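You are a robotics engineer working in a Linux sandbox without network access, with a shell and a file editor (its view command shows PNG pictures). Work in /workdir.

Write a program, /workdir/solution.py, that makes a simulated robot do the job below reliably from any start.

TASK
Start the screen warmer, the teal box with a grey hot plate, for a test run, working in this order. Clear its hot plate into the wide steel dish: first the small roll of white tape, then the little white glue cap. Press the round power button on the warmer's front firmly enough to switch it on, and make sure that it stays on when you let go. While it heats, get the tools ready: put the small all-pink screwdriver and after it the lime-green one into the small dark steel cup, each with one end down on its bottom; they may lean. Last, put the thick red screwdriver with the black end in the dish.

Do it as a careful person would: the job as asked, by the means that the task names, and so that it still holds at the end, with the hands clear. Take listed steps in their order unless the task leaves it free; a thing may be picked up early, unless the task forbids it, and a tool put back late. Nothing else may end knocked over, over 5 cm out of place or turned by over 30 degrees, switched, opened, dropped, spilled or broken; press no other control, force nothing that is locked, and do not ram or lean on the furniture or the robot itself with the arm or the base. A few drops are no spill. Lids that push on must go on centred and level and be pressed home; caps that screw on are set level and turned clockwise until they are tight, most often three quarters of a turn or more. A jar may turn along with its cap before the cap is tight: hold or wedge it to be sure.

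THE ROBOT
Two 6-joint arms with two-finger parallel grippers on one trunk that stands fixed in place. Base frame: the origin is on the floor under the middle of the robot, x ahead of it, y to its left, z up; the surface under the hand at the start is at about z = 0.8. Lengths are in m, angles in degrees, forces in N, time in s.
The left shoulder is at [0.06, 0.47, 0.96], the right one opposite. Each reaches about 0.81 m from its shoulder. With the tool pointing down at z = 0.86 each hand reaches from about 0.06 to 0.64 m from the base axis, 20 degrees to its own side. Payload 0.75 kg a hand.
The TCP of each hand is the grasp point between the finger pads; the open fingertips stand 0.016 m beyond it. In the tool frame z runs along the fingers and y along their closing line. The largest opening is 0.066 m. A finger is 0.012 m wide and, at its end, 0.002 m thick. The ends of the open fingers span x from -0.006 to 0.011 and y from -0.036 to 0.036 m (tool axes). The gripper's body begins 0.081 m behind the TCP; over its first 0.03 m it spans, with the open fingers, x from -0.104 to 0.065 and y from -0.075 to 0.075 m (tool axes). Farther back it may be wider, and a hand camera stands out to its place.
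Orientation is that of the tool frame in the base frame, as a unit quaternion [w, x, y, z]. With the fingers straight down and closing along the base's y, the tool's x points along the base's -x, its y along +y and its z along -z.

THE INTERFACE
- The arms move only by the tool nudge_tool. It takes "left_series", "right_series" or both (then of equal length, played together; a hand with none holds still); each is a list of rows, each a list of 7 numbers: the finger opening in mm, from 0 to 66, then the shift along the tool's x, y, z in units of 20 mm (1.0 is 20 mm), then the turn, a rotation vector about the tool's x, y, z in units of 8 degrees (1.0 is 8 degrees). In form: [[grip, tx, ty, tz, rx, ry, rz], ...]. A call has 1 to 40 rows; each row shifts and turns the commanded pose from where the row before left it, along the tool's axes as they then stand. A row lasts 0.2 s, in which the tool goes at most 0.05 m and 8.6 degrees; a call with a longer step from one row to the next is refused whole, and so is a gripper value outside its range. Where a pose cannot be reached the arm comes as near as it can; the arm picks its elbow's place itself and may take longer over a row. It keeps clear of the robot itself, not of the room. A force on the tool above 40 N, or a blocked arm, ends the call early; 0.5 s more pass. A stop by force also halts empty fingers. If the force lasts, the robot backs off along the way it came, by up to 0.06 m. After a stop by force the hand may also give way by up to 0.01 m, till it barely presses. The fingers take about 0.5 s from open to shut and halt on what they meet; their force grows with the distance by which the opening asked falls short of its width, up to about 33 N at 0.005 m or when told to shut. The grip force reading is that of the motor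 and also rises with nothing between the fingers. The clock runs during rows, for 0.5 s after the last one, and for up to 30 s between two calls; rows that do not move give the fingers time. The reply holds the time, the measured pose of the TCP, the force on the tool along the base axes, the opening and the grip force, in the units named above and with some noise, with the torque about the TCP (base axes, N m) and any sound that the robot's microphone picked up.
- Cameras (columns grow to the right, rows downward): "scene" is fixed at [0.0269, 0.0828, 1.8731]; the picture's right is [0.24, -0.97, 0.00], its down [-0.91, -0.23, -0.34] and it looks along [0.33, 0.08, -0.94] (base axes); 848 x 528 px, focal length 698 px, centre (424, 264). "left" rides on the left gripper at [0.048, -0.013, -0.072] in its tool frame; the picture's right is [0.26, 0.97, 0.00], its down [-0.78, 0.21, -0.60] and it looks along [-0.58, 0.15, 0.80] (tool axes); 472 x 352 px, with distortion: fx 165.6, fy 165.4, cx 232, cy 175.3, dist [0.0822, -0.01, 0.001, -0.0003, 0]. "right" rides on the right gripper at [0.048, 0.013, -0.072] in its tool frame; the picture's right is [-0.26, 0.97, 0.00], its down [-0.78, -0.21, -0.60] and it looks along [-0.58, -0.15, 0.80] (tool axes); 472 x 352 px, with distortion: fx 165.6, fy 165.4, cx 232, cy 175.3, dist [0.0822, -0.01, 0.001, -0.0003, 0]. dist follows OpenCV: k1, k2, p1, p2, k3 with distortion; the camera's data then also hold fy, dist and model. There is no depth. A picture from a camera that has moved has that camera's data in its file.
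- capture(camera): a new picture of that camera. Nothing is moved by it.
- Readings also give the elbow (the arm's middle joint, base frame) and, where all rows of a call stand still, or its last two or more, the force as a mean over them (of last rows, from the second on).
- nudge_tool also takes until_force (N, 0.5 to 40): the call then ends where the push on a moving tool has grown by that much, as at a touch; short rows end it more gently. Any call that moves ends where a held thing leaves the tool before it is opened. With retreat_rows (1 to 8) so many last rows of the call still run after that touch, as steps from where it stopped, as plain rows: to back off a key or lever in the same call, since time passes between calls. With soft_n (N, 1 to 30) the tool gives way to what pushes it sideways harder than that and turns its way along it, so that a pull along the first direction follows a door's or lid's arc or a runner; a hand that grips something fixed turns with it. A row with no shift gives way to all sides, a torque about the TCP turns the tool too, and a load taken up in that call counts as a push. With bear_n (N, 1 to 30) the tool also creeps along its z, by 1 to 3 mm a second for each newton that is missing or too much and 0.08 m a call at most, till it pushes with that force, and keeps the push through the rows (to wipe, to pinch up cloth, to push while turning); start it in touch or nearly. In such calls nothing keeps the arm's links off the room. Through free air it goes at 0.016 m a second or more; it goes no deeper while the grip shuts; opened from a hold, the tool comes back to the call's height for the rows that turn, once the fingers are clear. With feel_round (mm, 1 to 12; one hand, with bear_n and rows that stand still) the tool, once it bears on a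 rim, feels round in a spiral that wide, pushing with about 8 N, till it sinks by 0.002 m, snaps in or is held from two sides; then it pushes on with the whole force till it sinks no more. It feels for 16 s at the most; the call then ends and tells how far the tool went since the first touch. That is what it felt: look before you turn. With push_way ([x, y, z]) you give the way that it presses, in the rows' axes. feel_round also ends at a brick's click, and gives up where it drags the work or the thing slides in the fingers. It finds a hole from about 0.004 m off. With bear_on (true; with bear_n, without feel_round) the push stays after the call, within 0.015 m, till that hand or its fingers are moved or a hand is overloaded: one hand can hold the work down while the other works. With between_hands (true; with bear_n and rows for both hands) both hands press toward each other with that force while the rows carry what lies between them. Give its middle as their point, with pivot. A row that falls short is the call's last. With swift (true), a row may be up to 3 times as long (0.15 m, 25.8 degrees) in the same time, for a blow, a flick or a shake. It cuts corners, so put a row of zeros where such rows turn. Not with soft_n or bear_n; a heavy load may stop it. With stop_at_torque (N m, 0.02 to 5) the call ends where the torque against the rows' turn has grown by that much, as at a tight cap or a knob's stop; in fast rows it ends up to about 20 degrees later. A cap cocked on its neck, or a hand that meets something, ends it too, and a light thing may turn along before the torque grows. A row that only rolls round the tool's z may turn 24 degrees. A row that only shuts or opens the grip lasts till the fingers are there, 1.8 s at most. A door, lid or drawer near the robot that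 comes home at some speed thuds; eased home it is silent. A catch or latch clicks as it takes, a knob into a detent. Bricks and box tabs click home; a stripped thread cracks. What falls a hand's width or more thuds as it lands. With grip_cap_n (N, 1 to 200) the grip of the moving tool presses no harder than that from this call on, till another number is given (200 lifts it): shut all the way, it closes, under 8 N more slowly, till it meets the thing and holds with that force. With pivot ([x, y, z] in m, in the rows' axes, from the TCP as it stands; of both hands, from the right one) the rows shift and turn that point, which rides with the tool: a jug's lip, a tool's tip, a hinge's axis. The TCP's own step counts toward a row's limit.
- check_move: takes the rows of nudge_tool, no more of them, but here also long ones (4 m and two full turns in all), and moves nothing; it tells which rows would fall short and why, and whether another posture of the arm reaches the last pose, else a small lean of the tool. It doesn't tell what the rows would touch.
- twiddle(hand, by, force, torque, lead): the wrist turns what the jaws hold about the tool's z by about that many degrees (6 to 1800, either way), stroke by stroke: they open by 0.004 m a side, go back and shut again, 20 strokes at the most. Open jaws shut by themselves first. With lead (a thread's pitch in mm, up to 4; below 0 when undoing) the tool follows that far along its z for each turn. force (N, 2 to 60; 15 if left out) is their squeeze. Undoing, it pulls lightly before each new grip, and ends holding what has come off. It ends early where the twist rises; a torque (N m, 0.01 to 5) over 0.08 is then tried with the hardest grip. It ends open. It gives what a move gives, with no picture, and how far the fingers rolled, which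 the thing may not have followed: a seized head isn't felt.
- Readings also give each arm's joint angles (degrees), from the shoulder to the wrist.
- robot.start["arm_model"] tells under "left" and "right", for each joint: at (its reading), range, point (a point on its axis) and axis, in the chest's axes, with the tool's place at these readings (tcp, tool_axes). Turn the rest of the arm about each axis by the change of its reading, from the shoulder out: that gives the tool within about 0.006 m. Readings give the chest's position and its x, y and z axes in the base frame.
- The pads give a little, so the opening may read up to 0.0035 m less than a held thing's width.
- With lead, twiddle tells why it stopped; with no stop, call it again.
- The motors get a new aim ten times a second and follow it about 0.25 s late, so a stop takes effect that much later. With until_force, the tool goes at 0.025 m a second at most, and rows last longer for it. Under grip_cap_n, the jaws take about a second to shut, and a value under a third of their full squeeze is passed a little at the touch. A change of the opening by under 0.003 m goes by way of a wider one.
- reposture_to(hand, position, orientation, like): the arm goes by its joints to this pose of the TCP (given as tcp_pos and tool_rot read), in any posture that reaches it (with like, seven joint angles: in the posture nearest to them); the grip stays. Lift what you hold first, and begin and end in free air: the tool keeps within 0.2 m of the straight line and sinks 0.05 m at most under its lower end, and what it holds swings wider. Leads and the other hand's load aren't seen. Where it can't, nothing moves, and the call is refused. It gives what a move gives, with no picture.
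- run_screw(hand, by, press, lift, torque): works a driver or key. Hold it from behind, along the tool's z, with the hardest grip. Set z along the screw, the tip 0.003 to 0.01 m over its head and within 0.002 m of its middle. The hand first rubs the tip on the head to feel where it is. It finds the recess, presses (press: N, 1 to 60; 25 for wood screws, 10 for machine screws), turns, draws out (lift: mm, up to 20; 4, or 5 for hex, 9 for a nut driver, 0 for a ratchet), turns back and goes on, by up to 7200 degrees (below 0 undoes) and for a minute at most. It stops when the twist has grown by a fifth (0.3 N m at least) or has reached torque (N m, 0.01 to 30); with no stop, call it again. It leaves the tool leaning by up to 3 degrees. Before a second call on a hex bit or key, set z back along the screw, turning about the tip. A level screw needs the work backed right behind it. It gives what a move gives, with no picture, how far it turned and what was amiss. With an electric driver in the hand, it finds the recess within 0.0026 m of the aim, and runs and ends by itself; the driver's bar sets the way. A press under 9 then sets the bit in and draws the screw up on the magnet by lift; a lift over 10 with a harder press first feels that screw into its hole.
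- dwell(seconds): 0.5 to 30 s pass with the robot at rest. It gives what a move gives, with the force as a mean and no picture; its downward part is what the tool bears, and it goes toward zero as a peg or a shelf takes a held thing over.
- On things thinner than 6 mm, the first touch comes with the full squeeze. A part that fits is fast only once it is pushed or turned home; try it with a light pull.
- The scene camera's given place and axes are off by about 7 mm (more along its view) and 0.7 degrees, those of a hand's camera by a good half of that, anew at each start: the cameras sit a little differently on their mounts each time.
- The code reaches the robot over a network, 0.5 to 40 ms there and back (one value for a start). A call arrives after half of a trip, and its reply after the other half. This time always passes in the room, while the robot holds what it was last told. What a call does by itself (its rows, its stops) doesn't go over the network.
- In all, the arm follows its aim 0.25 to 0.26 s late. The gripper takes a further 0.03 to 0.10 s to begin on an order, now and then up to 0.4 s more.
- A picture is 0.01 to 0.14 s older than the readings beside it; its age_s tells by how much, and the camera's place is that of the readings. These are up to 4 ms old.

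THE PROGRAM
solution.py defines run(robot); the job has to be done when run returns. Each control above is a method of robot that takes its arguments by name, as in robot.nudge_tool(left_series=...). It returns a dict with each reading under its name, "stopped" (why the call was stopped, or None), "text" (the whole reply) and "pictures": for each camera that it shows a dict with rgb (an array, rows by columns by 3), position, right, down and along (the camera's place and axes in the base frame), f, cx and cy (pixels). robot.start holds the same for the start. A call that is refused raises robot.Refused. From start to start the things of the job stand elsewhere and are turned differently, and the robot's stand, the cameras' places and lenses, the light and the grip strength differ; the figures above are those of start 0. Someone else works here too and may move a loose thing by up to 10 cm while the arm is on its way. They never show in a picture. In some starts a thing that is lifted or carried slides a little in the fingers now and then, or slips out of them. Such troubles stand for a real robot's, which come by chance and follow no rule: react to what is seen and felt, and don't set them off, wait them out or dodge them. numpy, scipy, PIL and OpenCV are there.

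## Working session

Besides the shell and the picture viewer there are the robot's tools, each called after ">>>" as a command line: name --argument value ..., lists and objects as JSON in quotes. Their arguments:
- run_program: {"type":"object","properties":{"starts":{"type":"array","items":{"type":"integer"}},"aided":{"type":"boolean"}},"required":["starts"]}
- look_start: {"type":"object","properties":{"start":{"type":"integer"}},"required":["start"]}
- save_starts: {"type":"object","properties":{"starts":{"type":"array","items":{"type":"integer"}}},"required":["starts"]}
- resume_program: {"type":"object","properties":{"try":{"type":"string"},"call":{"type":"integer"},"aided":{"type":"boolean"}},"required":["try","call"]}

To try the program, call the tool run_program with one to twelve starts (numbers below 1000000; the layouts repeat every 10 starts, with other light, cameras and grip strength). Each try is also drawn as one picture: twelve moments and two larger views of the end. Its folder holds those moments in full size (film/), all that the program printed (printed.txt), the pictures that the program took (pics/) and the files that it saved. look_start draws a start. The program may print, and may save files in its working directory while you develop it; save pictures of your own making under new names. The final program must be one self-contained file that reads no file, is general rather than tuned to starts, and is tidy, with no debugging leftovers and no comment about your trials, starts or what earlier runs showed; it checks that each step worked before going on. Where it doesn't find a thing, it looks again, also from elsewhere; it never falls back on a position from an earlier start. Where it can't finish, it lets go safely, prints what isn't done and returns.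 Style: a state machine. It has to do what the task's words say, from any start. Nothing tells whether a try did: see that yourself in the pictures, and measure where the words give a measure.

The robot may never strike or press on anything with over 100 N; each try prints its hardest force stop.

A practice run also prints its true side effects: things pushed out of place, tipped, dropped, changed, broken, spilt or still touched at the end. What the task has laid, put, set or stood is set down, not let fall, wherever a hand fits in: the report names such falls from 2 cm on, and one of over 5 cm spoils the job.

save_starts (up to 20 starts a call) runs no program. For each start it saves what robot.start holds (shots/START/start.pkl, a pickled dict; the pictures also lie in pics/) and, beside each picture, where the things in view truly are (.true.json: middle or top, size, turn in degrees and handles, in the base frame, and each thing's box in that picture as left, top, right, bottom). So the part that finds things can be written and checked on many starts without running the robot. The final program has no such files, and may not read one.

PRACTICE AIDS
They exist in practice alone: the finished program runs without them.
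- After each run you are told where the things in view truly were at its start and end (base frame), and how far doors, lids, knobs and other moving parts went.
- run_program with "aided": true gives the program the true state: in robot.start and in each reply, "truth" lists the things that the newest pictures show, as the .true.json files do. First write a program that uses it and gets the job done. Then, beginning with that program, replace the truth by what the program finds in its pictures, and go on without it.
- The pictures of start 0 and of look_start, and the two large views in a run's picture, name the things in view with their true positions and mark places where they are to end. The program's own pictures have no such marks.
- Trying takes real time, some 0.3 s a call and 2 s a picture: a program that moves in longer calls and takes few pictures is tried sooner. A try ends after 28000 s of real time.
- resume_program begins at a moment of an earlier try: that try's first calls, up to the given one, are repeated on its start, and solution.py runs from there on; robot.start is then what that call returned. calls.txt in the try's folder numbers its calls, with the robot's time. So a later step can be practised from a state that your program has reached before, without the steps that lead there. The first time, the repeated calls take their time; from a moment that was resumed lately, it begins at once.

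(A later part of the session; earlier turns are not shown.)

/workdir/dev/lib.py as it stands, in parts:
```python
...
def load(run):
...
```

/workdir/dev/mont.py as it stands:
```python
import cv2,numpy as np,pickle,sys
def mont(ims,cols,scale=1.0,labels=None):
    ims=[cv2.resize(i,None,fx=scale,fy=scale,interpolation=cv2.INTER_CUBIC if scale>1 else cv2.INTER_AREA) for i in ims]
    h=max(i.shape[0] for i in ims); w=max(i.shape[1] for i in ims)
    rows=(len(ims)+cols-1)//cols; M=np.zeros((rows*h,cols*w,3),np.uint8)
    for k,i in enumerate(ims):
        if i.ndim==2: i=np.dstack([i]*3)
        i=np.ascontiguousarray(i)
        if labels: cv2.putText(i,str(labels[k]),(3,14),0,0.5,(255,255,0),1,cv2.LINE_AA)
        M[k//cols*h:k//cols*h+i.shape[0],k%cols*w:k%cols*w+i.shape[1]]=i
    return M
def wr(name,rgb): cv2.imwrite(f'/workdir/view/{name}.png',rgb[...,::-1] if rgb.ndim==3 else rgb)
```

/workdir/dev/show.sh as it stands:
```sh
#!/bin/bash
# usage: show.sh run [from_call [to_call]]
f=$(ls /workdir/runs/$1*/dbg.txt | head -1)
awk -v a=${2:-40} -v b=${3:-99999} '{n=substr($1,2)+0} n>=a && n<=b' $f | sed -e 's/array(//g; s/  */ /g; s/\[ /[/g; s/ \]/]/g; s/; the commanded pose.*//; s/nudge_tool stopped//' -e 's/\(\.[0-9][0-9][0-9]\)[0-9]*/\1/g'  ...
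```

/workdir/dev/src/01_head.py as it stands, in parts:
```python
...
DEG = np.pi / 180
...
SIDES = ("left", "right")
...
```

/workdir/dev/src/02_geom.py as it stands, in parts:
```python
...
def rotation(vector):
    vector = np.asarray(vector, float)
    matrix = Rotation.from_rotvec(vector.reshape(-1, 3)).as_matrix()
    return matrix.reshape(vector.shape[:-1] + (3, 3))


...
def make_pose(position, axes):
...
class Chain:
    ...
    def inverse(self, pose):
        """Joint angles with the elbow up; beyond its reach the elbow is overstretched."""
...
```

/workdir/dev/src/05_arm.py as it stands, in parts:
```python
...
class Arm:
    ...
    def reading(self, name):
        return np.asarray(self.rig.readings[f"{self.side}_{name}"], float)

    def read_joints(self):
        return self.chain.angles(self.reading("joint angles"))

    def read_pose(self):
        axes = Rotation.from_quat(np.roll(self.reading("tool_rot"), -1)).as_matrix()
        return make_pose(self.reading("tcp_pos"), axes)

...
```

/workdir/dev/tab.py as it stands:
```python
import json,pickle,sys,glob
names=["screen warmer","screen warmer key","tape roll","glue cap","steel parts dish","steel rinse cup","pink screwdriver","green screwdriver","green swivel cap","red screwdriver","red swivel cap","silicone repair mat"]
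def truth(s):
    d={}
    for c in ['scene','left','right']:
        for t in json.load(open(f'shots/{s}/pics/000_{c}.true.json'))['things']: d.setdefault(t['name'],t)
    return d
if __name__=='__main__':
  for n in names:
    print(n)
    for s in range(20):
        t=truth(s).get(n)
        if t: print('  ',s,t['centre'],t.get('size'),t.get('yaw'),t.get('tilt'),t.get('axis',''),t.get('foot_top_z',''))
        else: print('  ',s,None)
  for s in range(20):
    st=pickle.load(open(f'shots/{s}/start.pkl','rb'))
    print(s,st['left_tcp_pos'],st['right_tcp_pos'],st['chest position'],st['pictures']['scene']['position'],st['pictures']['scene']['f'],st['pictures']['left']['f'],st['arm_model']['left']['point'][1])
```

```bash
cd /workdir; cat dev/src/10*.py dev/rec.py dev/lib.py dev/pt.py dev/tplan.py
```

```text
# ----------------------------------------------------------------------------- the job

Errand = collections.namedtuple("Errand", "words thing vessel")
ERRANDS = (
    Errand("put the tape roll in the dish", TAPE, DISH),
    Errand("put the glue cap in the dish", CAP, DISH),
    Errand("switch the warmer on", BUTTON, None),
    Errand("put the pink screwdriver in the cup", PINK, CUP),
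    Errand("put the lime-green screwdriver in the cup", GREEN, CUP),
    Errand("put the red screwdriver in the dish", RED, DISH),
)
MOST_SETBACKS = 4


class State(enum.Enum):
    SURVEY = enum.auto()
    NEXT = enum.auto()
    FIND = enum.auto()
    PICK = enum.auto()
    CARRY = enum.auto()
    PUT = enum.auto()
    CHECK = enum.auto()
    PRESS = enum.auto()
    RECOVER = enum.auto()
    FINISH = enum.auto()
    DONE = enum.auto()


class Job:
    """The state machine. Each state is a method of the same name that gives the next one."""

    def __init__(self, robot):
        self.robot = robot
        self.scout = Scout(Rig(robot))
        self.bench = self.scout.bench
        self.surveyed = False
        self.done = set()
        self.errand = ERRANDS[0]
        self.setbacks = collections.Counter()
        self.transfer = None

    @property
    def arm(self):
        return self.scout.arm

    def run(self):
        state = State.SURVEY
        while state is not State.DONE:
            dbg('=====', state.name, self.errand.thing.name)
            try:
                state = getattr(self, state.name.lower())()
            except (Setback, self.robot.Refused) as trouble:
                print(f"Setback while trying to {self.errand.words}: {trouble}")
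                dbg('SETBACK', trouble)
                self.setbacks[self.errand] += 1
                if self.setbacks[self.errand] > MOST_SETBACKS + 3:
                    break
                state = State.RECOVER
        undone = [errand.words for errand in ERRANDS if errand not in self.done]
        print("Not done: " + "; ".join(undone) if undone else "The job is done.")

    def survey(self):
        self.scout.survey()
        self.surveyed = True
        return State.NEXT

    def next(self):
        undone = [errand for errand in ERRANDS if errand not in self.done]
        if not undone or self.setbacks[undone[0]] >= MOST_SETBACKS:
            return State.FINISH
        if not self.surveyed:
            return State.SURVEY
        self.errand = undone[0]
        self.scout.refresh()
        return State.PRESS if self.errand.thing is BUTTON else State.FIND

    def find(self):
        _, thing, vessel = self.errand
        for shape in {vessel, DISH} - set(self.bench.poses):
            self.scout.find(shape)
        self.scout.find(thing)
        return State.CHECK if self.bench.rests_in(thing, vessel) else State.PICK

    def plan(self):
        """The easiest transfer of the thing that either arm can make."""
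        _, thing, vessel = self.errand
        transfers = [
            Transfer(planner, thing, vessel, flip)
            for planner in self.scout.planners.values() if planner.reaches(thing)
            for flip in (0, 1)
        ]
        costs = [transfer.plan() for transfer in transfers]
        dbg('plans', np.round(costs, 2))
        if min(costs, default=np.inf) > 6:
            raise Setback(f"no hand can take the {thing.name} to the {vessel.name}")
        return transfers[np.argmin(costs)]

    def pick(self):
        thing = self.errand.thing
        transfer = self.transfer = self.plan()
        dbg('grasp', transfer.grasp / (MM, DEG, DEG), 'place', transfer.placement / (MM, MM, DEG, DEG, DEG))
        arm = transfer.planner.arm
        self.scout.travel(arm, backed(transfer.grasp_pose(), HOVER))
        arm.set_grip(transfer.opening(GRASP_GAP))
        for distance in (HOVER, 0.4 * HOVER):
            arm.steer(backed(transfer.grasp_pose(), distance))
            if not self.bench.follow(thing, [self.scout.look()]):
                raise Setback(f"the {thing.name} is no longer where it was")
        for distance in (0.2 * HOVER, 0.0):
            if arm.steer(backed(transfer.grasp_pose(), distance), 0.025, tries=2) > 5 * MM:
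                raise Setback(f"the fingers met something above the {thing.name}")
        arm.set_grip(0.0, grip_cap_n=25 if thing.slender else 12)
        dbg('gripped', arm.opening, transfer.opening(0), arm.reading('grip_force'))
        if not 0.55 * transfer.opening(0) < arm.opening < transfer.opening(4 * MM):
            arm.set_grip(transfer.opening(GRASP_GAP))
            raise Setback(f"the fingers missed the {thing.name}")
        held = transfer.held(arm.pose[None], transfer.grasp[None])[0]
        held[1, 3] = 0
        arm.load = Load(thing, held, arm.pose)
        del self.bench.poses[thing]
        arm.rise(0.045)
        return State.CARRY

    def carry(self):
        scout, vessel = self.scout, self.errand.vessel
        scout.check_load()
        for _ in range(2):
            place = self.bench.middle(vessel)
            view = scout.go_and_look(place, 0.13 + vessel.radius, 0.0, 30 * DEG)
            if not self.bench.follow(vessel, [view]):
                if not self.bench.update(vessel, [view, scout.look("scene")], place):
                    raise Setback(f"the {vessel.name} is no longer where it was")
                continue
            return State.PUT
        raise Setback(f"the {vessel.name} is not seen clearly")

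    def put(self):
        arm, transfer, (_, thing, vessel) = self.arm, self.transfer, self.errand
        for _ in range(2):
            cost = transfer.replan(arm.load.pose)
            dbg('replan', round(cost, 2), transfer.placement / (MM, MM, DEG, DEG, DEG))
            if cost > 6:
                raise Setback(f"there is no room for the {thing.name} in the {vessel.name}")
            stops = transfer.place_stops(transfer.placement[None], arm.load.pose)[0]
            self.scout.travel(arm, stops[3])
            view = self.scout.check_load()
            if self.bench.gone(vessel, view):
                raise Setback(f"the {vessel.name} is no longer where it was")
        stops = transfer.place_stops(transfer.placement[None], arm.load.pose)[0]
        arm.steer(stops[3])
        for stop, tries in zip(stops[2::-1], (3, 2, 2)):
            if arm.steer(stop, 0.03, tries) > 8 * MM:
                raise Setback(f"the {thing.name} met something on its way down")
        self.release()
        return State.CHECK

    def release(self):
        """Lets go of the load and draws the fingers back from it."""
        arm, load = self.arm, self.arm.load
        self.bench.poses[load.shape] = arm.pose @ load.pose
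        _STASH.append((load.shape.name, arm.pose @ load.pose, -1, []))
        arm.set_grip(self.transfer.opening(RELEASE_GAP))
        arm.load = None
        arm.shift(8 * MM * UP - 0.05 * arm.pose[:3, 2], 0.03)

    def check(self):
        """Looks into the vessel; whatever belongs in it by now has to rest there."""
        bench, vessel = self.bench, self.errand.vessel
        self.done.add(self.errand)
        views = self.scout.inspect(bench.middle(vessel), vessel.radius)
        bench.update(vessel, views, bench.middle(vessel))
        for errand in ERRANDS:
            if errand.vessel is vessel and errand in self.done:
                seen = bench.update(errand.thing, views, bench.middle(vessel), vessel.radius)
                dbg('CHECK', errand.thing.name, seen, bench.rests_in(errand.thing, vessel))
        return State.NEXT

    def press(self):
        if WARMER not in self.bench.poses:
            self.scout.find(WARMER)
        button, view = self.scout.find_button()
        if not display_lit(button, view):
            arm, inward = self.arm, -button[:3, 2]
            viewpoint = arm.pose
            touch, cost = self.scout.planners[arm].press(button)
            dbg('press', cost, touch[:3, 2])
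            self.scout.travel(arm, shifted(touch, -0.03 * inward))
            arm.set_grip(0.0, grip_cap_n=10)
            arm.steer(shifted(touch, -0.02 * inward))
            arm.steer(shifted(touch, -6 * MM * inward), speed=0.02)
            start, pushed = arm.pose, 0.0
            for _ in range(14):
                error = difference(touch, arm.pose)[:3]
                arm.shift((error - inward * (error @ inward)) / 2 + 1.3 * MM * inward)
                pushed += 1.3 * MM
                clicked = "click" in str(self.scout.rig.readings.get("heard", ""))
                yielded = pushed - difference(arm.pose, start)[:3] @ inward
                dbg('push', difference(arm.pose, touch)[:3] / MM, yielded / MM, arm.reading('force'), clicked)
                if clicked or yielded > 4 * MM:
                    break
            arm.shift(1 * MM * inward)
            arm.shift(-0.035 * inward)
            self.scout.travel(arm, viewpoint)
            arm.set_grip(FULL_OPENING)
            self.scout.rig.readings = self.robot.dwell(seconds=2)
            if not display_lit(button, self.scout.look()):
                raise Setback("the warmer did not stay on")
        self.done.add(self.errand)
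        return State.NEXT

    def recover(self):
        """Gets the hand clear, and takes stock of what it holds."""
        arm = self.arm
        self.scout.rig.readings = self.robot.dwell(seconds=1)
        if arm.load and not arm.holds():
            self.bench.poses[arm.load.shape] = pose = arm.pose @ arm.load.pose
            pose[2, 3] = self.bench.ground(pose[None, :3, 3])[0] + arm.load.shape.radius
            arm.load = None
        arm.rise(0.05)
        if not arm.load:
            return State.NEXT
        if self.setbacks[self.errand] % 2:
            return State.CARRY
        self.scout.travel(arm, shifted(arm.load.taken_at, 0.04 * UP))
        arm.steer(arm.load.taken_at, 0.03)
        self.release()
        return State.NEXT

    def finish(self):
        self.scout.park()
        return State.DONE


def run(robot):
    Job(robot).run()


# ---- development only
import pickle as _pickle, time as _time, traceback as _tb, builtins as _bi
_DBG=open('dbg.txt','w'); _STASH=[]; _CLOCK=[0,0]
def dbg(*a):
    with np.printoptions(suppress=True,precision=4,linewidth=220): _bi.print(f'[{_CLOCK[0]} {_CLOCK[1]:.0f}s]',*a,file=_DBG,flush=True)
class _Rec:
    def __init__(s,r): s.r=r; s.start=r.start; s.Refused=r.Refused; s.calls=[]
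    def __getattr__(s,n):
        def f(**k):
            out=getattr(s.r,n)(**k); _CLOCK[0]+=1; _CLOCK[1]=out.get('clock',_CLOCK[1])
            s.calls.append((n,k,{a:b for a,b in out.items() if a!='pictures'}))
            if out['stopped']: dbg('STOPPED',n,out['stopped'])
            extra=[l for l in out['text'].split('\n') if 'sound' in l or 'heard' in l or 'micro' in l]
            if extra: dbg('SOUND',extra)
            return out
        return f
_VIEWS=[]
_look=Rig.look
def _look2(self,camera,*a,**k):
    v=_look(self,camera,*a,**k)
    _VIEWS.append(dict(call=_CLOCK[0],cam=camera,view=v,readings={a:b for a,b in self.readings.items() if a not in('pictures','text','arm_model')},cal=self.calibration.values.copy()))
    v.index=len(_VIEWS)-1
    return v
Rig.look=_look2
_run=run
def run(robot):
    r=_Rec(robot); t=_time.process_time()
    try: _run(r)
    except BaseException:
        dbg(_tb.format_exc()); raise
    finally:
        dbg('cpu',_time.process_time()-t)
        vs=[]
        for x in _VIEWS:
            d={k:v for k,v in x['view'].__dict__.items() if k in('camera','rgb','read_pose','pose','focal','centre','distortion','joints','index')}
            d['clear']=np.packbits(x['view'].clear>0.5); vs.append(dict(x,view=d))
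        _pickle.dump(dict(start={k:v for k,v in robot.start.items() if k!='pictures'},calls=r.calls,views=vs,stash=_STASH),open('log.pkl','wb'))
import glob,pickle,sys,json
sys.path.insert(0,'/workdir/dev')
from mont import mont,wr
for f in sorted(glob.glob('/workdir/dev/src/*.py')): exec(compile(open(f).read(),f,'exec'))
np.set_printoptions(suppress=True,precision=4,linewidth=200)
def dbg(*a): pass
def load(run):
    d=pickle.load(open(glob.glob(f'/workdir/runs/{run}*/log.pkl')[0],'rb')); vs=[]
    for x in d['views']:
        v=View.__new__(View); v.__dict__.update(x['view']); h,w=v.rgb.shape[:2]
        v.clear=np.unpackbits(v.clear)[:h*w].reshape(h,w).astype(np.float32); v.readings=x['readings']; v.call=x['call']; v.cal=x['cal']; vs.append(v)
    class Rb: start=d['start']
    rig=Rig(Rb); rig.calibration.values=vs[-1].cal.copy() if vs else 0
    for v in vs: v.pose=rig.calibration.camera_pose(v)
    return d,vs,rig
def shown(v,gamma=0.8):
    im=(255*(v.rgb/255.)**gamma).astype(np.uint8); e=cv2.morphologyEx((v.clear>0.5).astype(np.uint8),cv2.MORPH_GRADIENT,np.ones((2,2)))>0; im[e]=(255,0,255); return im
def dots(im,v,P,col=(0,255,0),s=1):
    for u in v.project(np.reshape(P,(-1,3))):
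        if u[0]>-500: cv2.circle(im,(int(round((u[0]+.5)*s-.5)),int(round((u[1]+.5)*s-.5))),1,col,-1)
    return im
def plane(v,o,a,b,w,h,res,tick=10,gamma=0.7):
    u,t=np.meshgrid(np.arange(-w/2,w/2,res),np.arange(-h/2,h/2,res)); P=np.array(o)+u[...,None]*np.array(a)+t[...,None]*np.array(b)
    uv=v.project(P).astype(np.float32); im=cv2.remap(v.rgb,uv[...,0],uv[...,1],cv2.INTER_CUBIC)
    im=(255*(im/255.)**gamma).astype(np.uint8)
    if tick:
      for i in range(-20,21):
        for j in range(-20,21):
            cv2.circle(im,(int(round((w/2+i*tick/1000)/res)),int(round((h/2+j*tick/1000)/res))),2 if i==0 or j==0 else 1,(0,255,255) if i and j else (255,255,0),-1)
    return im
def handpose(rig,v,side):
    rig.readings=v.readings; return rig.arms[side].pose
import tab
def rod(sh,c,s,h,slope=0):
    A=axis_axes((h+180)*DEG,(90-slope)*DEG); return make_pose(np.array(c)+A[:,2]*(sh.length/2-s*MM),A)
def nominal(st):
    I=np.eye(3); cup=tab.truth(st%10)['steel rinse cup']['centre']
    return {WARMER:make_pose((0.39,0.65,0.842),rotation(np.pi*UP)),DISH:make_pose((0.595,-0.019,0.821),I),CUP:make_pose(cup,I),TAPE:make_pose((0.425,0.58,0.891),I),CAP:make_pose((0.355,0.58,0.895),I),
      PINK:rod(PINK,(0.498,-0.232,0.806),50,-97,1),GREEN:rod(GREEN,(0.383,0.239,0.807),51,36,3.2),RED:rod(RED,(0.499,0.164,0.808),62,-14,1),BUTTON:make_pose((0.309,0.57,0.837),axis_axes(np.pi,np.pi/2))}
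def overlay(v,sh,P,n=236,r=None,gamma=0.8,col=(0,255,0)):
    p=P[:3,3]; u=v.project(p); r=r or max(sh.radius,sh.length/2)*1.4+0.008; k=r/v.pixel_size(p)
    M=np.array([[2*k/n,0,u[0]-k],[0,2*k/n,u[1]-k]])
    im=cv2.warpAffine(shown(v,gamma),M,(n,n),flags=cv2.INTER_CUBIC|cv2.WARP_INVERSE_MAP)
    cam=(v.position-p)@P[:3,:3]
    if sh.round:
        S=rotation(heading_of(cam)*UP); P=make_pose(p,P[:3,:3]@S); cam=cam@S
    m=sh.marks['edge']; f=np.maximum(*(np.sum(m[:,j]*(cam-m[:,0]),1) for j in(2,3)))>0
    for q in (v.project(carry(P,m[f,0]))-M[:,2])/M[0,0]:
        if 0<=q[0]<n-1 and 0<=q[1]<n-1: im[int(q[1]):int(q[1])+2,int(q[0]):int(q[0])+2]=col
    return im
exec(open('/workdir/dev/lib.py').read())
exec(open('/workdir/dev/pt.py').read())
import time
d,vs,rig=load('005')
def report(T):
    P=T.planner; tools,depth=T.grasp_poses(T.grasp[None]); held=T.held(tools,T.grasp[None]); st=T.place_stops(T.placement[None],held)[0]
    def o(p): return f'tilt {180-lean_of(p)/DEG:.0f} zhead {heading_of(p[:3,2])/DEG:.0f} xhead {heading_of(-p[:3,0])/DEG:.0f} yslope {np.arcsin(p[2,1])/DEG:.0f} m {P.chain.margin(P.chain.inverse(p))/DEG:.0f}'
    print('   grasp s',round((T.grasp[0]+T.thing.length/2)*1e3),'ang',round(T.grasp[1]/DEG),'depth',(depth*1e3).round(1),o(tools[0]),'room',(P.room(tools,T.opening(GRASP_GAP),T.thing)*1e3).round(),end='')
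    print('   place',(T.placement*[1e3,1e3,57.3,57.3,57.3]).round(),o(st[0]),'room',(P.room(st,T.opening(RELEASE_GAP),T.thing)*1e3).round(),'m',round((P.chain.margin(P.chain.inverse(st))/DEG).min()),end='')
    pl=T.placed(T.placement[None])[0,0]; sk=carry(pl,T.thing.skin)
    print('   wall',round(T.bench.distance(sk,[T.vessel])*1e3),'others',round(T.bench.distance(sk,P.others(T.thing,T.vessel))*1e3))
    return pl
if __name__=='__main__':
  for s in map(int,sys.argv[1:]):
    B=Bench(); B.poses=nominal(s); del B.poses[BUTTON]; print('start',s,B.middle(CUP))
    if s!=int(sys.argv[1]): B.poses.update(keep)
    for th,ve,side in [(TAPE,DISH,'left'),(CAP,DISH,'left'),(PINK,CUP,'right'),(GREEN,CUP,'left'),(RED,DISH,'left')][0 if s==int(sys.argv[1]) else 2:]:
        t=time.process_time(); Ts=[Transfer(Planner(rig.arms[side],B),th,ve,f) for f in (0,1)]; c=[T.plan() for T in Ts]; T=Ts[np.argmin(c)]; print(th.name,np.round(c,2),f'{time.process_time()-t:.1f}s',end='')
        B.poses[th]=report(T)
    keep={k:B.poses[k] for k in (TAPE,CAP)}
```

```bash
cd /workdir; ls runs; ls runs/008_start0*; dev/show.sh 008_start0 46
```

```text
002_start0
003_start1
003_start2
003_start3
004_start4
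005_start5
006_start0
007_start0
007_start1
008_start0
008_start1
calls.txt
dbg.txt
film
film.png
log.pkl
pics
printed.txt
solution.py
[46 132s] match tape roll 0.39 ([0.425, 0.583 , 0.890]), [0., 0., 1.])) [20, 21, 22]
[46 132s] ===== PICK tape roll
[46 132s] plans [1.59 2.3]
[46 132s] grasp [2.020 45.968 -75.842] place [-0.699 18.456 -46.942 0. 0.]
[47 146s] moved left [0.414 0.626 0.939] [-1.260 -1.438 -4.774 0.039 0.195 0.360]
[49 148s] steer [-0.334 -0.530 -0.477] [-1.563 -1.583 -4.871] [2.6 3.2 6.6] 95
[50 148s] follow tape roll 0.63 [0.100 0.728 0.] [23]
[51 150s] steer [0.029 -0.397 0.134] [-1.493 -2.089 -4.686] [1.8 4.4 6.] 100
[52 150s] follow tape roll 0.66 [0.285 -0.133 0.] [24]
[53 152s] steer [0.529 0.411 0.380] [-0.944 -1.688 -4.297] [3.1 3.2 5.2] 101
[54 154s] steer [-0.840 0.212 -1.082] [-1.780 -1.545 -5.362] [3.5 4.1 6.4] 102
[55 156s] gripped 0.031 0.033 9.8
[56 159s] ===== CARRY tape roll
[57 159s] load tape roll 0.38 0.031 [-0.449 0.170 1.652 -0. -0.001 0.208] 25
[57 159s] viewpoint left 0.01 [0.513 0.043 0.911] [0.134 -0.569 -0.811]
[58 166s] moved left [0.513 0.043 0.911] [-1.776 -1.324 -2.612 -0.516 0.428 0.100]
[59 166s] follow steel dish 0.5 [0.717 -3.491 0.] [26]
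[59 166s] ===== PUT tape roll
[59 166s] replan 1.49 [-1.175 19.123 -45.745 0. 0.]
[60 173s] moved left [0.597 0.002 0.887] [0.641 -3.053 6.290 -1.282 -0.563 0.058]
[61 173s] load tape roll 0.43 0.031 [1.236 0.095 5.149 -0. -2.299 -0.559] 27
[61 173s] gone? steel dish 0.35 27
[61 173s] replan 1.49 [-1.069 19.141 -46.244 0. 0.]
[62 175s] moved left [0.597 0.002 0.887] [0.940 -0.865 5.031 -0.844 -0.253 0.091]
[63 175s] load tape roll 0.41 0.031 [1.112 0.256 5.112 -0. -1.895 0.356] 28
[63 175s] gone? steel dish 0.35 28
[66 178s] steer [0.256 -0.199 3.398] [1.838 -2.886 17.360] [-17.7 15.2 -2.] 49
[69 182s] steer [-0.188 -0.262 -5.334] [-0.400 -2.215 0.267] [-9.1 7.3 2.9] 52
[71 185s] steer [-0.144 -0.801 3.525] [1.185 -2.191 7.161] [-18.3 14.2 2.8] 51
[73 187s] steer [-2.546 1.923 -9.325] [-2.780 0.498 -7.947] [-8.7 7.6 7.1] 51
[73 187s] SETBACK the tape roll met something on its way down
[73 187s] ===== RECOVER tape roll
[75 191s] ===== CARRY tape roll
[76 191s] load tape roll 0.36 0.031 [0.617 0.024 5.744 0. 0.117 0.053] 29
[76 191s] viewpoint left 0.01 [0.514 0.040 0.911] [0.131 -0.572 -0.809]
[77 198s] moved left [0.514 0.040 0.911] [0.639 -1.307 26.253 -1.914 -1.23 0.387]
[78 198s] follow steel dish 0.5 [-0.852 0.036 0.] [30]
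[78 198s] ===== PUT tape roll
[78 198s] replan 1.48 [-0.790 19.143 -47.050 0. 0.]
[79 205s] moved left [0.596 0.002 0.887] [0.990 -2.152 4.497 -0.965 -0.606 -0.132]
[80 205s] load tape roll 0.43 0.031 [1.026 0.138 4.286 -0. -0.482 -0.037] 31
[80 205s] gone? steel dish 0.36 31
[80 205s] replan 1.48 [-0.790 19.143 -47.050 0. 0.]
[81 207s] moved left [0.596 0.002 0.887] [0.663 -1.884 4.400 -0.875 -0.647 -0.097]
[82 207s] load tape roll 0.44 0.031 [0.852 0.101 4.276 0. -0.647 -0.499] 32
[82 207s] gone? steel dish 0.36 32
[85 210s] steer [0.897 0.725 3.456] [0.736 -0.369 12.066] [4.1 -3.4 0.4] 50
[88 214s] steer [0.079 -0.620 -0.180] [-1.354 -0.541 0.172] [-9.9 7.4 3.4] 51
[90 217s] steer [-0.277 0.836 -1.095] [-0.317 -0.801 -1.154] [3.5 -2.9 4.8] 52
[92 220s] steer [-2.233 2.220 -8.486] [-3.685 2.587 -15.365] [-8.4 6.6 9.9] 51
[92 220s] SETBACK the tape roll met something on its way down
[92 220s] ===== RECOVER tape roll
[95 230s] moved left [0.425 0.587 0.942] [-2.238 -0.328 -5.380 -0.131 0.158 0.392]
[98 234s] steer [-1.513 -0.272 -0.795] [-6.774 -0.768 -14.822] [0.3 1.5 15.2] 102
[100 239s] ===== NEXT tape roll
[101 239s] gone? screen warmer 0.65 33
[101 239s] gone? steel dish 0.45 33
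[101 239s] gone? steel cup 0.45 33
[101 239s] gone? pink screwdriver 0.54 33
[101 239s] gone? lime-green screwdriver 0.55 33
[101 239s] gone? red screwdriver 0.38 33
[101 239s] ===== FIND tape roll
[101 239s] viewpoint left 0.01 [0.420 0.586 0.964] [0.247 -0.251 -0.935]
[102 242s] moved left [0.420 0.586 0.964] [-2.611 -0.491 5.380 1.142 -1.017 0.499]
[104 244s] viewpoint left 0.0 [0.427 0.576 0.964] [0.204 0.287 -0.935]
[105 248s] moved left [0.427 0.576 0.964] [-1.912 0.695 6.359 0.508 -1.287 -0.068]
[107 248s] match tape roll 0.44 ([0.427, 0.575, 0.891]), [0., 0., 1.])) [34, 35, 36]
[107 248s] ===== PICK tape roll
[107 248s] plans [1.58 2.15]
[107 248s] grasp [1.969 47.778 118.844] place [1.391 17.631 -51.036 0. 0.]
[108 260s] moved left [0.449 0.535 0.939] [-2.617 0.244 -5.975 0.303 0.351 -0.103]
[110 263s] steer [-0.849 0.343 -0.849] [-2.806 0.940 -5.288] [5.4 -1.7 5.5] 87
[111 263s] follow tape roll 0.49 [1.888 -3.337 0.] [37]
[113 266s] steer [-0.400 -0.255 1.220] [-3.765 1.512 -3.079] [1.4 0.2 2.8] 92
[114 266s] follow tape roll 0.34 [0.925 -1.160 0.] [38]
[114 266s] SETBACK the tape roll is no longer where it was
[114 266s] ===== RECOVER tape roll
[116 270s] ===== NEXT tape roll
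[117 270s] gone? steel dish 0.45 39
[117 270s] gone? steel cup 0.45 39
[117 270s] gone? pink screwdriver 0.54 39
[117 270s] gone? lime-green screwdriver 0.56 39
[117 270s] gone? red screwdriver 0.38 39
[117 270s] ===== FIND tape roll
[117 270s] viewpoint left 0.01 [0.421 0.574 0.965] [0.239 -0.257 -0.936]
[118 278s] moved left [0.421 0.574 0.965] [-2.500 -0.111 -4.758 -0.215 -0.066 -0.027]
[120 280s] viewpoint left 0.0 [0.428 0.564 0.964] [0.214 0.281 -0.935]
[121 284s] moved left [0.428 0.564 0.964] [-2.461 -0.383 6.179 0.365 -1.693 0.065]
[123 284s] match tape roll 0.42 ([0.427, 0.574, 0.892]), [0., 0., 1.])) [40, 41, 42]
[123 284s] ===== PICK tape roll
[123 284s] plans [1.58 2.28]
[123 284s] grasp [1.969 47.778 118.844] place [1.391 17.631 -51.036 0. 0.]
[124 295s] moved left [0.449 0.534 0.940] [-2.187 0.281 -4.242 0.306 0.172 0.109]
[128 300s] steer [0.334 0.204 2.092] [-2.669 0.753 -0.021] [6.4 0.5 3.3] 87
[129 300s] follow tape roll 0.46 [3.130 -3.999 0.] [43]
[131 303s] steer [0.098 -0.480 -0.451] [-2.775 1.899 -1.847] [7.9 -1.9 2.9] 91
[132 303s] follow tape roll 0.33 [1.022 -1.213 0.] [44]
[132 303s] SETBACK the tape roll is no longer where it was
[132 303s] ===== RECOVER tape roll
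[134 307s] ===== NEXT tape roll
[134 307s] ===== FINISH tape roll
[135 312s] moved left [0.161 0.687 1.08] [-3.450 -2.221 1.446 1.349 -0.258 0.006]
[135 312s] cpu 60.205
```

```bash
cd /workdir; cat > dev/lag.py <<'EOF'
exec(open('/workdir/dev/lib.py').read())
def trace(run):
    d,vs,rig=load(run); rig.readings=d['start']; aim={s:rig.arms[s].read_pose() for s in SIDES}; out=[]
    for i,(n,k,r) in enumerate(d['calls']):
        rig.readings=r
        for s in SIDES:
            rows=k.get(s+'_series')
            if rows is None: continue
            path=[aim[s]]
            for row in rows:
                path.append(path[-1]@make_pose(np.array(row[1:4])*0.02,rotation(np.array(row[4:])*8*DEG)))
            a=rig.arms[s]; aim[s]=a.read_pose() if r['stopped'] else path[-1]
            out.append(dict(i=i+1,side=s,t=r['clock'],qc=a.chain.inverse(np.array(path)),q=a.chain.inverse(a.read_pose()),qr=a.read_joints(),aim=aim[s],read=a.read_pose(),F=a.reading('force'),stopped=r['stopped'],n=len(rows),truth=r.get('truth')))
    return d,vs,rig,out
if __name__=='__main__':
    d,vs,rig,out=trace(sys.argv[1]); a,b=map(int,sys.argv[2:4]); prev={}
    for o in out:
        s=o['side']
        if a<=o['i']<=b and s in prev:
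            np.set_printoptions(precision=2,formatter={'float':lambda x:f'{x:6.2f}'})
            print(o['i'],s[0],f"{o['t']:.1f}",'dcmd',(o['qc'][-1]-o['qc'][0])[[0,1,2,4]]/DEG,'dq',(o['q']-prev[s]['q'])[[0,1,2,4]]/DEG,'lag',(o['qc'][-1]-o['q'])/DEG,'dz',round((o['aim']-o['read'])[2,3]*1e3,1))
        prev[s]=o
EOF
python3 dev/lag.py 008_start0 46 100
```

```text
47 l 145.7 dcmd [-34.49  24.39 -18.87  34.34] dq [-34.20  22.90 -19.11  34.80] lag [  0.02   0.01   0.98   0.02  -0.93  -0.23] dz -4.9
48 l 147.0 dcmd [  0.00  -0.00   0.00  -0.00] dq [  0.03  -0.09   0.20  -0.25] lag [ -0.01   0.10   0.79   0.02  -0.68  -0.21] dz -4.4
49 l 147.9 dcmd [ -0.01   0.08   0.79  -0.68] dq [ -0.01   0.07   0.64  -0.65] lag [ -0.02   0.11   0.94   0.09  -0.71  -0.29] dz -4.9
51 l 150.1 dcmd [  2.76   0.55   4.36  -5.16] dq [  2.66   0.35   4.64  -5.45] lag [  0.09   0.30   0.66   0.07  -0.43  -0.31] dz -4.7
53 l 152.1 dcmd [  1.10   0.39   1.09  -1.48] dq [  1.05   0.22   1.47  -1.74] lag [  0.14   0.47   0.28  -0.05  -0.18  -0.16] dz -4.3
54 l 154.0 dcmd [  1.04   0.46   0.89  -1.46] dq [  1.03   0.75   0.43  -0.82] lag [  0.15   0.19   0.74  -0.21  -0.82   0.06] dz -5.4
55 l 156.4 dcmd [  0.00  -0.00   0.00   0.00] dq [  0.01  -0.01   0.09  -0.11] lag [  0.14   0.21   0.64  -0.37  -0.70   0.01] dz -5.3
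56 l 158.7 dcmd [ -0.00  -4.52  -2.73   5.34] dq [  0.05  -2.17  -2.14   5.04] lag [  0.09  -2.14   0.06  -0.26  -0.41   0.21] dz 12.0
58 l 166.0 dcmd [ 74.11  21.21 -35.03 -35.44] dq [ 74.16  19.00 -35.52 -35.36] lag [  0.04   0.07   0.54   0.92  -0.49  -0.38] dz -2.5
60 l 173.1 dcmd [  3.56  12.81 -14.65 -19.39] dq [  3.55  13.26 -14.25 -18.86] lag [  0.05  -0.38   0.15   0.93  -1.01  -0.34] dz 6.3
62 l 175.2 dcmd [ -0.14   0.06  -0.12   0.16] dq [  0.01   0.04  -0.07  -0.40] lag [ -0.09  -0.36   0.10   0.79  -0.45  -0.36] dz 5.1
64 l 176.2 dcmd [ -0.09  -0.35   0.08  -0.44] dq [ -0.13  -0.04   0.14  -0.29] lag [ -0.05  -0.66   0.04   0.98  -0.60  -0.40] dz 9.7
65 l 177.1 dcmd [  0.05  -0.29  -0.08  -0.14] dq [ -0.02   0.06  -0.19   0.17] lag [  0.02  -1.02   0.16   0.77  -0.92  -0.31] dz 14.0
66 l 178.0 dcmd [  0.07  -0.35   0.10  -0.31] dq [  0.01  -0.01  -0.08  -0.03] lag [  0.08  -1.35   0.34   0.47  -1.20  -0.17] dz 17.4
67 l 180.2 dcmd [  0.06   1.29   1.66  -3.32] dq [ -0.01   0.19   0.95  -3.13] lag [  0.14  -0.25   1.05   0.68  -1.38  -0.41] dz -1.2
68 l 181.1 dcmd [  0.02   0.37   0.19  -0.04] dq [  0.04   0.05   1.08  -1.21] lag [  0.11   0.07   0.16   0.32  -0.21   0.00] dz -1.4
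69 l 182.0 dcmd [  0.01   0.51  -0.23   0.49] dq [  0.06   0.41   0.14   0.50] lag [  0.07   0.17  -0.21   0.81  -0.22  -0.51] dz 0.3
70 l 184.3 dcmd [ -0.04   2.52  -0.10  -1.70] dq [ -0.04   2.79  -0.12  -1.52] lag [  0.07  -0.10  -0.19  -0.22  -0.40   0.63] dz 3.6
71 l 185.2 dcmd [  0.01  -0.29   0.05  -0.23] dq [  0.02   0.11  -0.29   0.15] lag [  0.05  -0.50   0.15   0.54  -0.77   0.04] dz 7.2
72 l 186.3 dcmd [ -0.02   0.98   0.55  -1.91] dq [ -0.00   0.40   0.19  -1.93] lag [  0.03   0.08   0.51   1.09  -0.75  -0.60] dz -2.7
73 l 187.2 dcmd [ -0.01   0.35   0.19   0.02] dq [ -0.04   0.07   0.13  -0.46] lag [  0.06   0.37   0.57   0.61  -0.27  -0.20] dz -7.9
75 l 191.2 dcmd [  0.00  -5.06  -0.00   4.93] dq [  0.04  -1.75   0.02   5.06] lag [  0.02  -2.94   0.55   0.81  -0.40  -0.21] dz 33.5
77 l 197.6 dcmd [ -3.38 -12.03  11.44  22.21] dq [ -3.25 -12.37  11.56  21.80] lag [ -0.11  -2.59   0.43   0.80   0.01   0.08] dz 26.3
79 l 204.8 dcmd [  3.16  12.28 -13.74 -19.44] dq [  3.07   9.93 -13.46 -18.50] lag [ -0.02  -0.24   0.15   0.99  -0.93  -0.78] dz 4.5
81 l 206.9 dcmd [  0.00   0.00  -0.00   0.00] dq [ -0.03   0.11  -0.20   0.08] lag [  0.01  -0.35   0.35   0.78  -1.01  -0.63] dz 4.4
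83 l 208.0 dcmd [  0.02  -0.33   0.32  -0.99] dq [  0.02  -0.09   0.15  -1.16] lag [  0.01  -0.59   0.53   1.47  -0.84  -1.09] dz 5.9
84 l 208.9 dcmd [  0.00  -0.25   0.20   0.16] dq [ -0.02   0.05   0.20  -0.14] lag [  0.03  -0.89   0.53   0.56  -0.55  -0.27] dz 8.6
85 l 209.8 dcmd [  0.02  -0.31   0.00   0.27] dq [  0.02  -0.03   0.08   0.14] lag [  0.03  -1.17   0.44  -0.15  -0.41   0.63] dz 12.1
86 l 211.9 dcmd [  0.00   1.39   1.32  -2.86] dq [ -0.01   0.79   0.39  -1.94] lag [  0.04  -0.57   1.37   0.05  -1.33   0.27] dz -0.1
87 l 212.8 dcmd [  0.01   0.33   0.37  -0.41] dq [  0.01   0.14   0.67  -0.89] lag [  0.04  -0.37   1.08   0.77  -0.85  -0.54] dz -1.2
88 l 213.8 dcmd [  0.00   0.43   0.07   0.06] dq [ -0.03   0.39   0.36  -0.06] lag [  0.07  -0.33   0.79   0.61  -0.73  -0.25] dz 0.2
89 l 215.9 dcmd [  0.03   1.94   0.34  -2.20] dq [  0.03   1.65   0.61  -1.71] lag [  0.07  -0.04   0.52   0.87  -1.22  -0.40] dz -0.1
90 l 216.8 dcmd [  0.00   0.27  -0.26  -0.51] dq [  0.02   0.14   0.08  -1.25] lag [  0.05   0.09   0.18   0.38  -0.48   0.12] dz -1.2
91 l 218.7 dcmd [ -0.02   1.54  -0.17  -0.78] dq [ -0.01   1.08  -0.63  -0.57] lag [  0.05   0.55   0.64   0.35  -0.70   0.17] dz -9.8
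92 l 219.8 dcmd [ -0.01   0.32   0.28  -0.13] dq [  0.07   0.08   0.00  -0.39] lag [ -0.04   0.79   0.92   0.85  -0.44  -0.69] dz -15.4
94 l 223.8 dcmd [ -0.00  -5.06   0.00   4.91] dq [ -0.01  -1.52   0.74   4.86] lag [ -0.03  -2.75   0.18   0.64  -0.39  -0.23] dz 33.6
95 l 229.6 dcmd [-77.56 -33.91  46.79  57.20] dq [-77.37 -36.79  45.94  57.63] lag [ -0.21   0.13   1.03   0.12  -0.81  -0.52] dz -5.5
96 l 232.5 dcmd [ -0.21   4.22   3.36  -5.48] dq [ -0.35   3.53   3.32  -5.04] lag [ -0.07   0.82   1.07  -0.42  -1.26  -0.51] dz -11.6
97 l 233.6 dcmd [  0.14   0.51   0.18  -0.55] dq [  0.16   0.22   0.12  -0.61] lag [ -0.09   1.11   1.13  -0.72  -1.20  -0.62] dz -14.0
98 l 234.5 dcmd [ -0.01   0.32   0.07   0.03] dq [ -0.03   0.22   0.09  -0.21] lag [ -0.07   1.21   1.11  -1.09  -0.96  -0.48] dz -14.8
99 l 235.8 dcmd [  0.00  -0.00  -0.00   0.00] dq [  0.07   0.12   0.03  -0.05] lag [ -0.15   1.09   1.08  -0.99  -0.91  -0.87] dz -13.7
100 l 239.2 dcmd [ -4.41  -1.86  -6.54   8.74] dq [ -4.25   0.16  -5.34   8.09] lag [ -0.30  -0.93  -0.11  -0.22  -0.26  -0.13] dz 5.4
```

View /workdir/runs/008_start0/film.png

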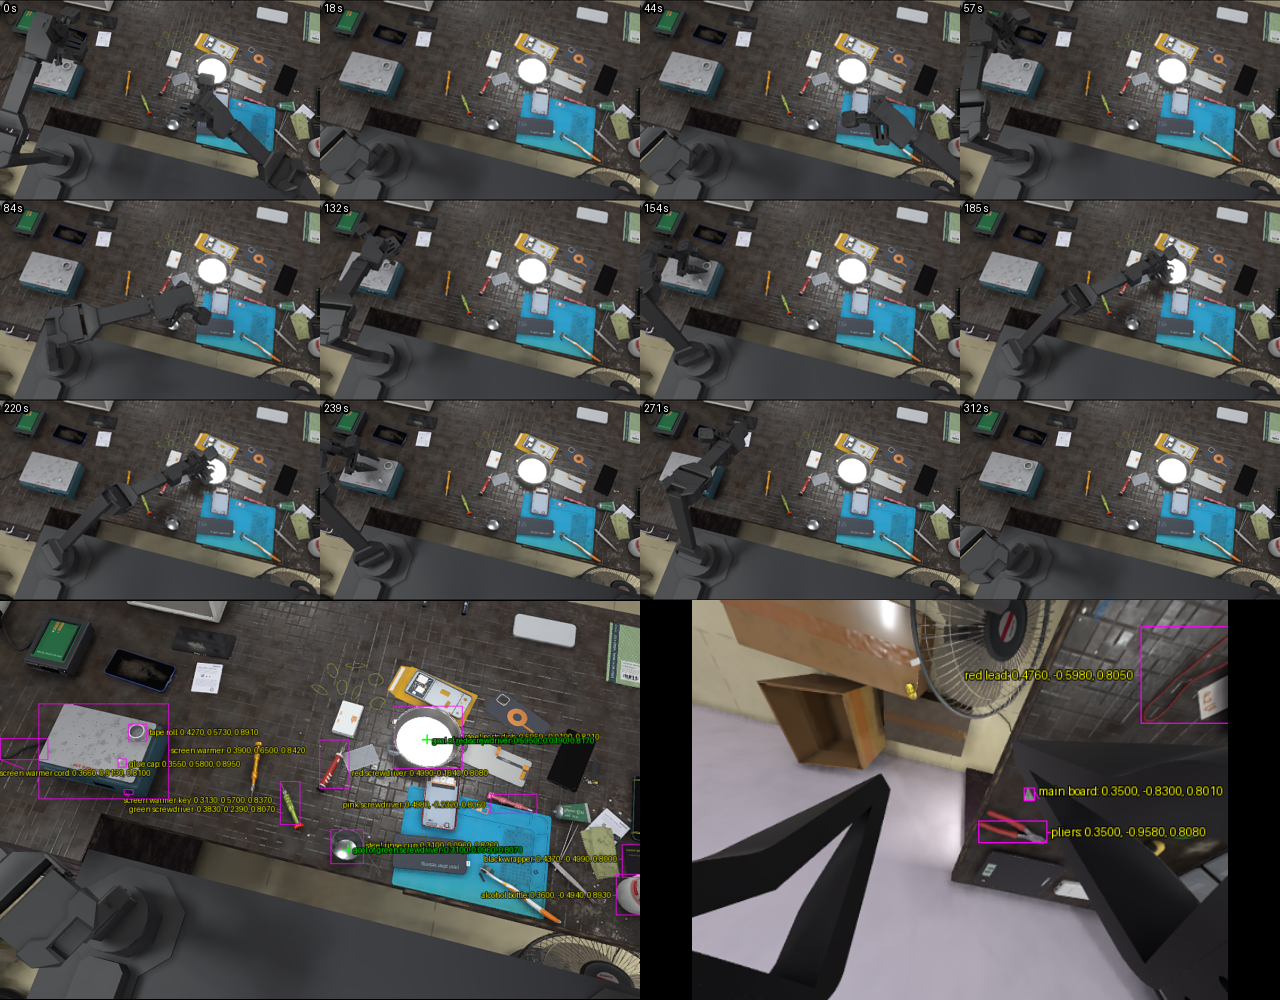

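```bash
cd /workdir; ls runs/008_start0/film; cat > /tmp/a.py <<'EOF'
exec(open('/workdir/dev/lib.py').read())
d,vs,rig=load('008_start0')
for i,(n,k,r) in enumerate(d['calls']):
    if 'truth' in r and 55<=i+1<=101:
        T=r['truth']
        if i+1==57: print(json.dumps(T)[:1500])
        print(i+1,[(t['name'][:14],np.round(t.get('centre',t.get('top')),4).tolist()) for t in T if 'dish' in t['name'] or 'tape' in t['name']])
EOF
python3 /tmp/a.py
```

```text
00_0s.png
01_18s.png
02_44s.png
03_57s.png
04_84s.png
05_132s.png
06_154s.png
07_185s.png
08_220s.png
09_239s.png
10_271s.png
11_312s.png
55 [('tape roll', [0.426, 0.58, 0.891]), ('steel parts di', [0.595, -0.019, 0.821])]
56 [('tape roll', [0.423, 0.578, 0.919]), ('steel parts di', [0.595, -0.019, 0.821])]
[{"name": "tape roll", "centre": [0.423, 0.578, 0.919], "size": [0.033, 0.033, 0.014], "yaw": -89.0, "tilt": 3, "foot_top_z": [0.91, 0.927]}, {"name": "steel parts dish", "centre": [0.595, -0.019, 0.821], "size": [0.15, 0.146, 0.042], "yaw": -90.0, "tilt": 0, "foot_top_z": [0.8, 0.842]}, {"name": "glue cap", "centre": [0.355, 0.58, 0.895], "size": [0.013, 0.013, 0.022], "yaw": -90.0, "tilt": 0, "foot_top_z": [0.884, 0.906]}, {"name": "screen warmer key", "centre": [0.313, 0.57, 0.837], "handles": [[0.312, 0.57, 0.837]], "moves": "slides", "axis": [1.0, 0.0, 0.0], "now": -0.0, "shut_open": [0.0, 0.002]}, {"name": "pink screwdriver", "centre": [0.498, -0.232, 0.806], "size": [0.012, 0.012, 0.102], "yaw": 83.0, "tilt": 91, "foot_top_z": [0.799, 0.813]}, {"name": "steel rinse cup", "centre": [0.31, 0.096, 0.826], "size": [0.064, 0.062, 0.052], "yaw": -158.0, "tilt": 0, "foot_top_z": [0.8, 0.852]}, {"name": "green screwdriver", "centre": [0.383, 0.239, 0.807], "size": [0.012, 0.012, 0.109], "yaw": -144.0, "tilt": 93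, "foot_top_z": [0.798, 0.816]}, {"name": "red screwdriver", "centre": [0.499, 0.164, 0.808], "size": [0.017, 0.017, 0.126], "yaw": -104.0, "tilt": 91, "foot_top_z": [0.796, 0.821]}, {"name": "screen warmer", "centre": [0.39, 0.65, 0.842], "size": [0.22, 0.15, 0.084], "yaw": -90.0, "tilt": 0, "foot_top_z": [0.8, 0.884]}, {"name": "blue phone", "centre": [0.62, 0.67, 0.804], "size": [0.075, 0.158, 0.009], "yaw": -6.0, "tilt": 0, "foot_top_z": [0.8, 0.809]}, {"name": "fla
57 [('tape roll', [0.423, 0.578, 0.919]), ('steel parts di', [0.595, -0.019, 0.821])]
58 [('tape roll', [0.515, 0.031, 0.904]), ('steel parts di', [0.595, -0.019, 0.821])]
59 [('tape roll', [0.515, 0.031, 0.904]), ('steel parts di', [0.595, -0.019, 0.821])]
60 [('tape roll', [0.6, -0.005, 0.864]), ('steel parts di', [0.595, -0.019, 0.821])]
61 [('tape roll', [0.6, -0.005, 0.864]), ('steel parts di', [0.595, -0.019, 0.821])]
62 [('tape roll', [0.6, -0.007, 0.866]), ('steel parts di', [0.595, -0.019, 0.821])]
63 [('tape roll', [0.6, -0.007, 0.866]), ('steel parts di', [0.595, -0.019, 0.821])]
64 [('tape roll', [0.601, -0.007, 0.866]), ('steel parts di', [0.595, -0.019, 0.821])]
65 [('tape roll', [0.6, -0.008, 0.867]), ('steel parts di', [0.595, -0.019, 0.821])]
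66 [('tape roll', [0.601, -0.008, 0.867]), ('steel parts di', [0.595, -0.019, 0.821])]
67 [('tape roll', [0.604, -0.01, 0.866]), ('steel parts di', [0.595, -0.019, 0.821])]
68 [('tape roll', [0.603, -0.01, 0.86]), ('steel parts di', [0.595, -0.019, 0.821])]
69 [('tape roll', [0.601, -0.008, 0.853]), ('steel parts di', [0.595, -0.019, 0.821])]
70 [('tape roll', [0.599, -0.009, 0.823]), ('steel parts di', [0.595, -0.019, 0.821])]
71 [('tape roll', [0.601, -0.007, 0.823]), ('steel parts di', [0.595, -0.019, 0.821])]
72 [('tape roll', [0.603, -0.01, 0.822]), ('steel parts di', [0.595, -0.019, 0.821])]
73 [('tape roll', [0.603, -0.01, 0.822]), ('steel parts di', [0.595, -0.019, 0.821])]
74 [('tape roll', [0.603, -0.01, 0.821]), ('steel parts di', [0.595, -0.019, 0.821])]
75 [('tape roll', [0.596, -0.004, 0.83]), ('steel parts di', [0.595, -0.019, 0.821])]
76 [('tape roll', [0.596, -0.004, 0.83]), ('steel parts di', [0.595, -0.019, 0.821])]
77 [('tape roll', [0.514, 0.026, 0.872]), ('steel parts di', [0.595, -0.019, 0.821])]
78 [('tape roll', [0.514, 0.026, 0.872]), ('steel parts di', [0.595, -0.019, 0.821])]
79 [('tape roll', [0.599, -0.006, 0.867]), ('steel parts di', [0.595, -0.019, 0.821])]
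80 [('tape roll', [0.599, -0.006, 0.867]), ('steel parts di', [0.595, -0.019, 0.821])]
81 [('tape roll', [0.599, -0.006, 0.867]), ('steel parts di', [0.595, -0.019, 0.821])]
82 [('tape roll', [0.599, -0.006, 0.867]), ('steel parts di', [0.595, -0.019, 0.821])]
83 [('tape roll', [0.602, -0.008, 0.87]), ('steel parts di', [0.595, -0.019, 0.821])]
84 [('tape roll', [0.6, -0.01, 0.869]), ('steel parts di', [0.595, -0.019, 0.821])]
85 [('tape roll', [0.599, -0.009, 0.868]), ('steel parts di', [0.595, -0.019, 0.821])]
86 [('tape roll', [0.602, -0.01, 0.86]), ('steel parts di', [0.595, -0.019, 0.821])]
87 [('tape roll', [0.602, -0.008, 0.855]), ('steel parts di', [0.595, -0.019, 0.821])]
88 [('tape roll', [0.6, -0.008, 0.848]), ('steel parts di', [0.595, -0.019, 0.821])]
89 [('tape roll', [0.599, -0.007, 0.827]), ('steel parts di', [0.595, -0.019, 0.821])]
90 [('tape roll', [0.6, -0.009, 0.828]), ('steel parts di', [0.595, -0.019, 0.821])]
91 [('tape roll', [0.602, -0.01, 0.821]), ('steel parts di', [0.595, -0.019, 0.821])]
92 [('tape roll', [0.602, -0.011, 0.821]), ('steel parts di', [0.595, -0.019, 0.821])]
93 [('tape roll', [0.602, -0.011, 0.821]), ('steel parts di', [0.595, -0.019, 0.821])]
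94 [('tape roll', [0.593, -0.002, 0.822]), ('steel parts di', [0.595, -0.019, 0.821])]
95 [('tape roll', [0.43, 0.574, 0.93]), ('steel parts di', [0.595, -0.019, 0.821])]
96 [('tape roll', [0.429, 0.574, 0.891]), ('steel parts di', [0.595, -0.019, 0.821])]
97 [('tape roll', [0.429, 0.574, 0.891]), ('steel parts di', [0.595, -0.019, 0.821])]
98 [('tape roll', [0.429, 0.574, 0.891]), ('steel parts di', [0.595, -0.019, 0.821])]
99 [('tape roll', [0.429, 0.574, 0.891]), ('steel parts di', [0.595, -0.019, 0.821])]
100 [('tape roll', [0.427, 0.573, 0.891]), ('steel parts di', [0.595, -0.019, 0.821])]
101 [('tape roll', [0.427, 0.573, 0.891]), ('steel parts di', [0.595, -0.019, 0.821])]
```

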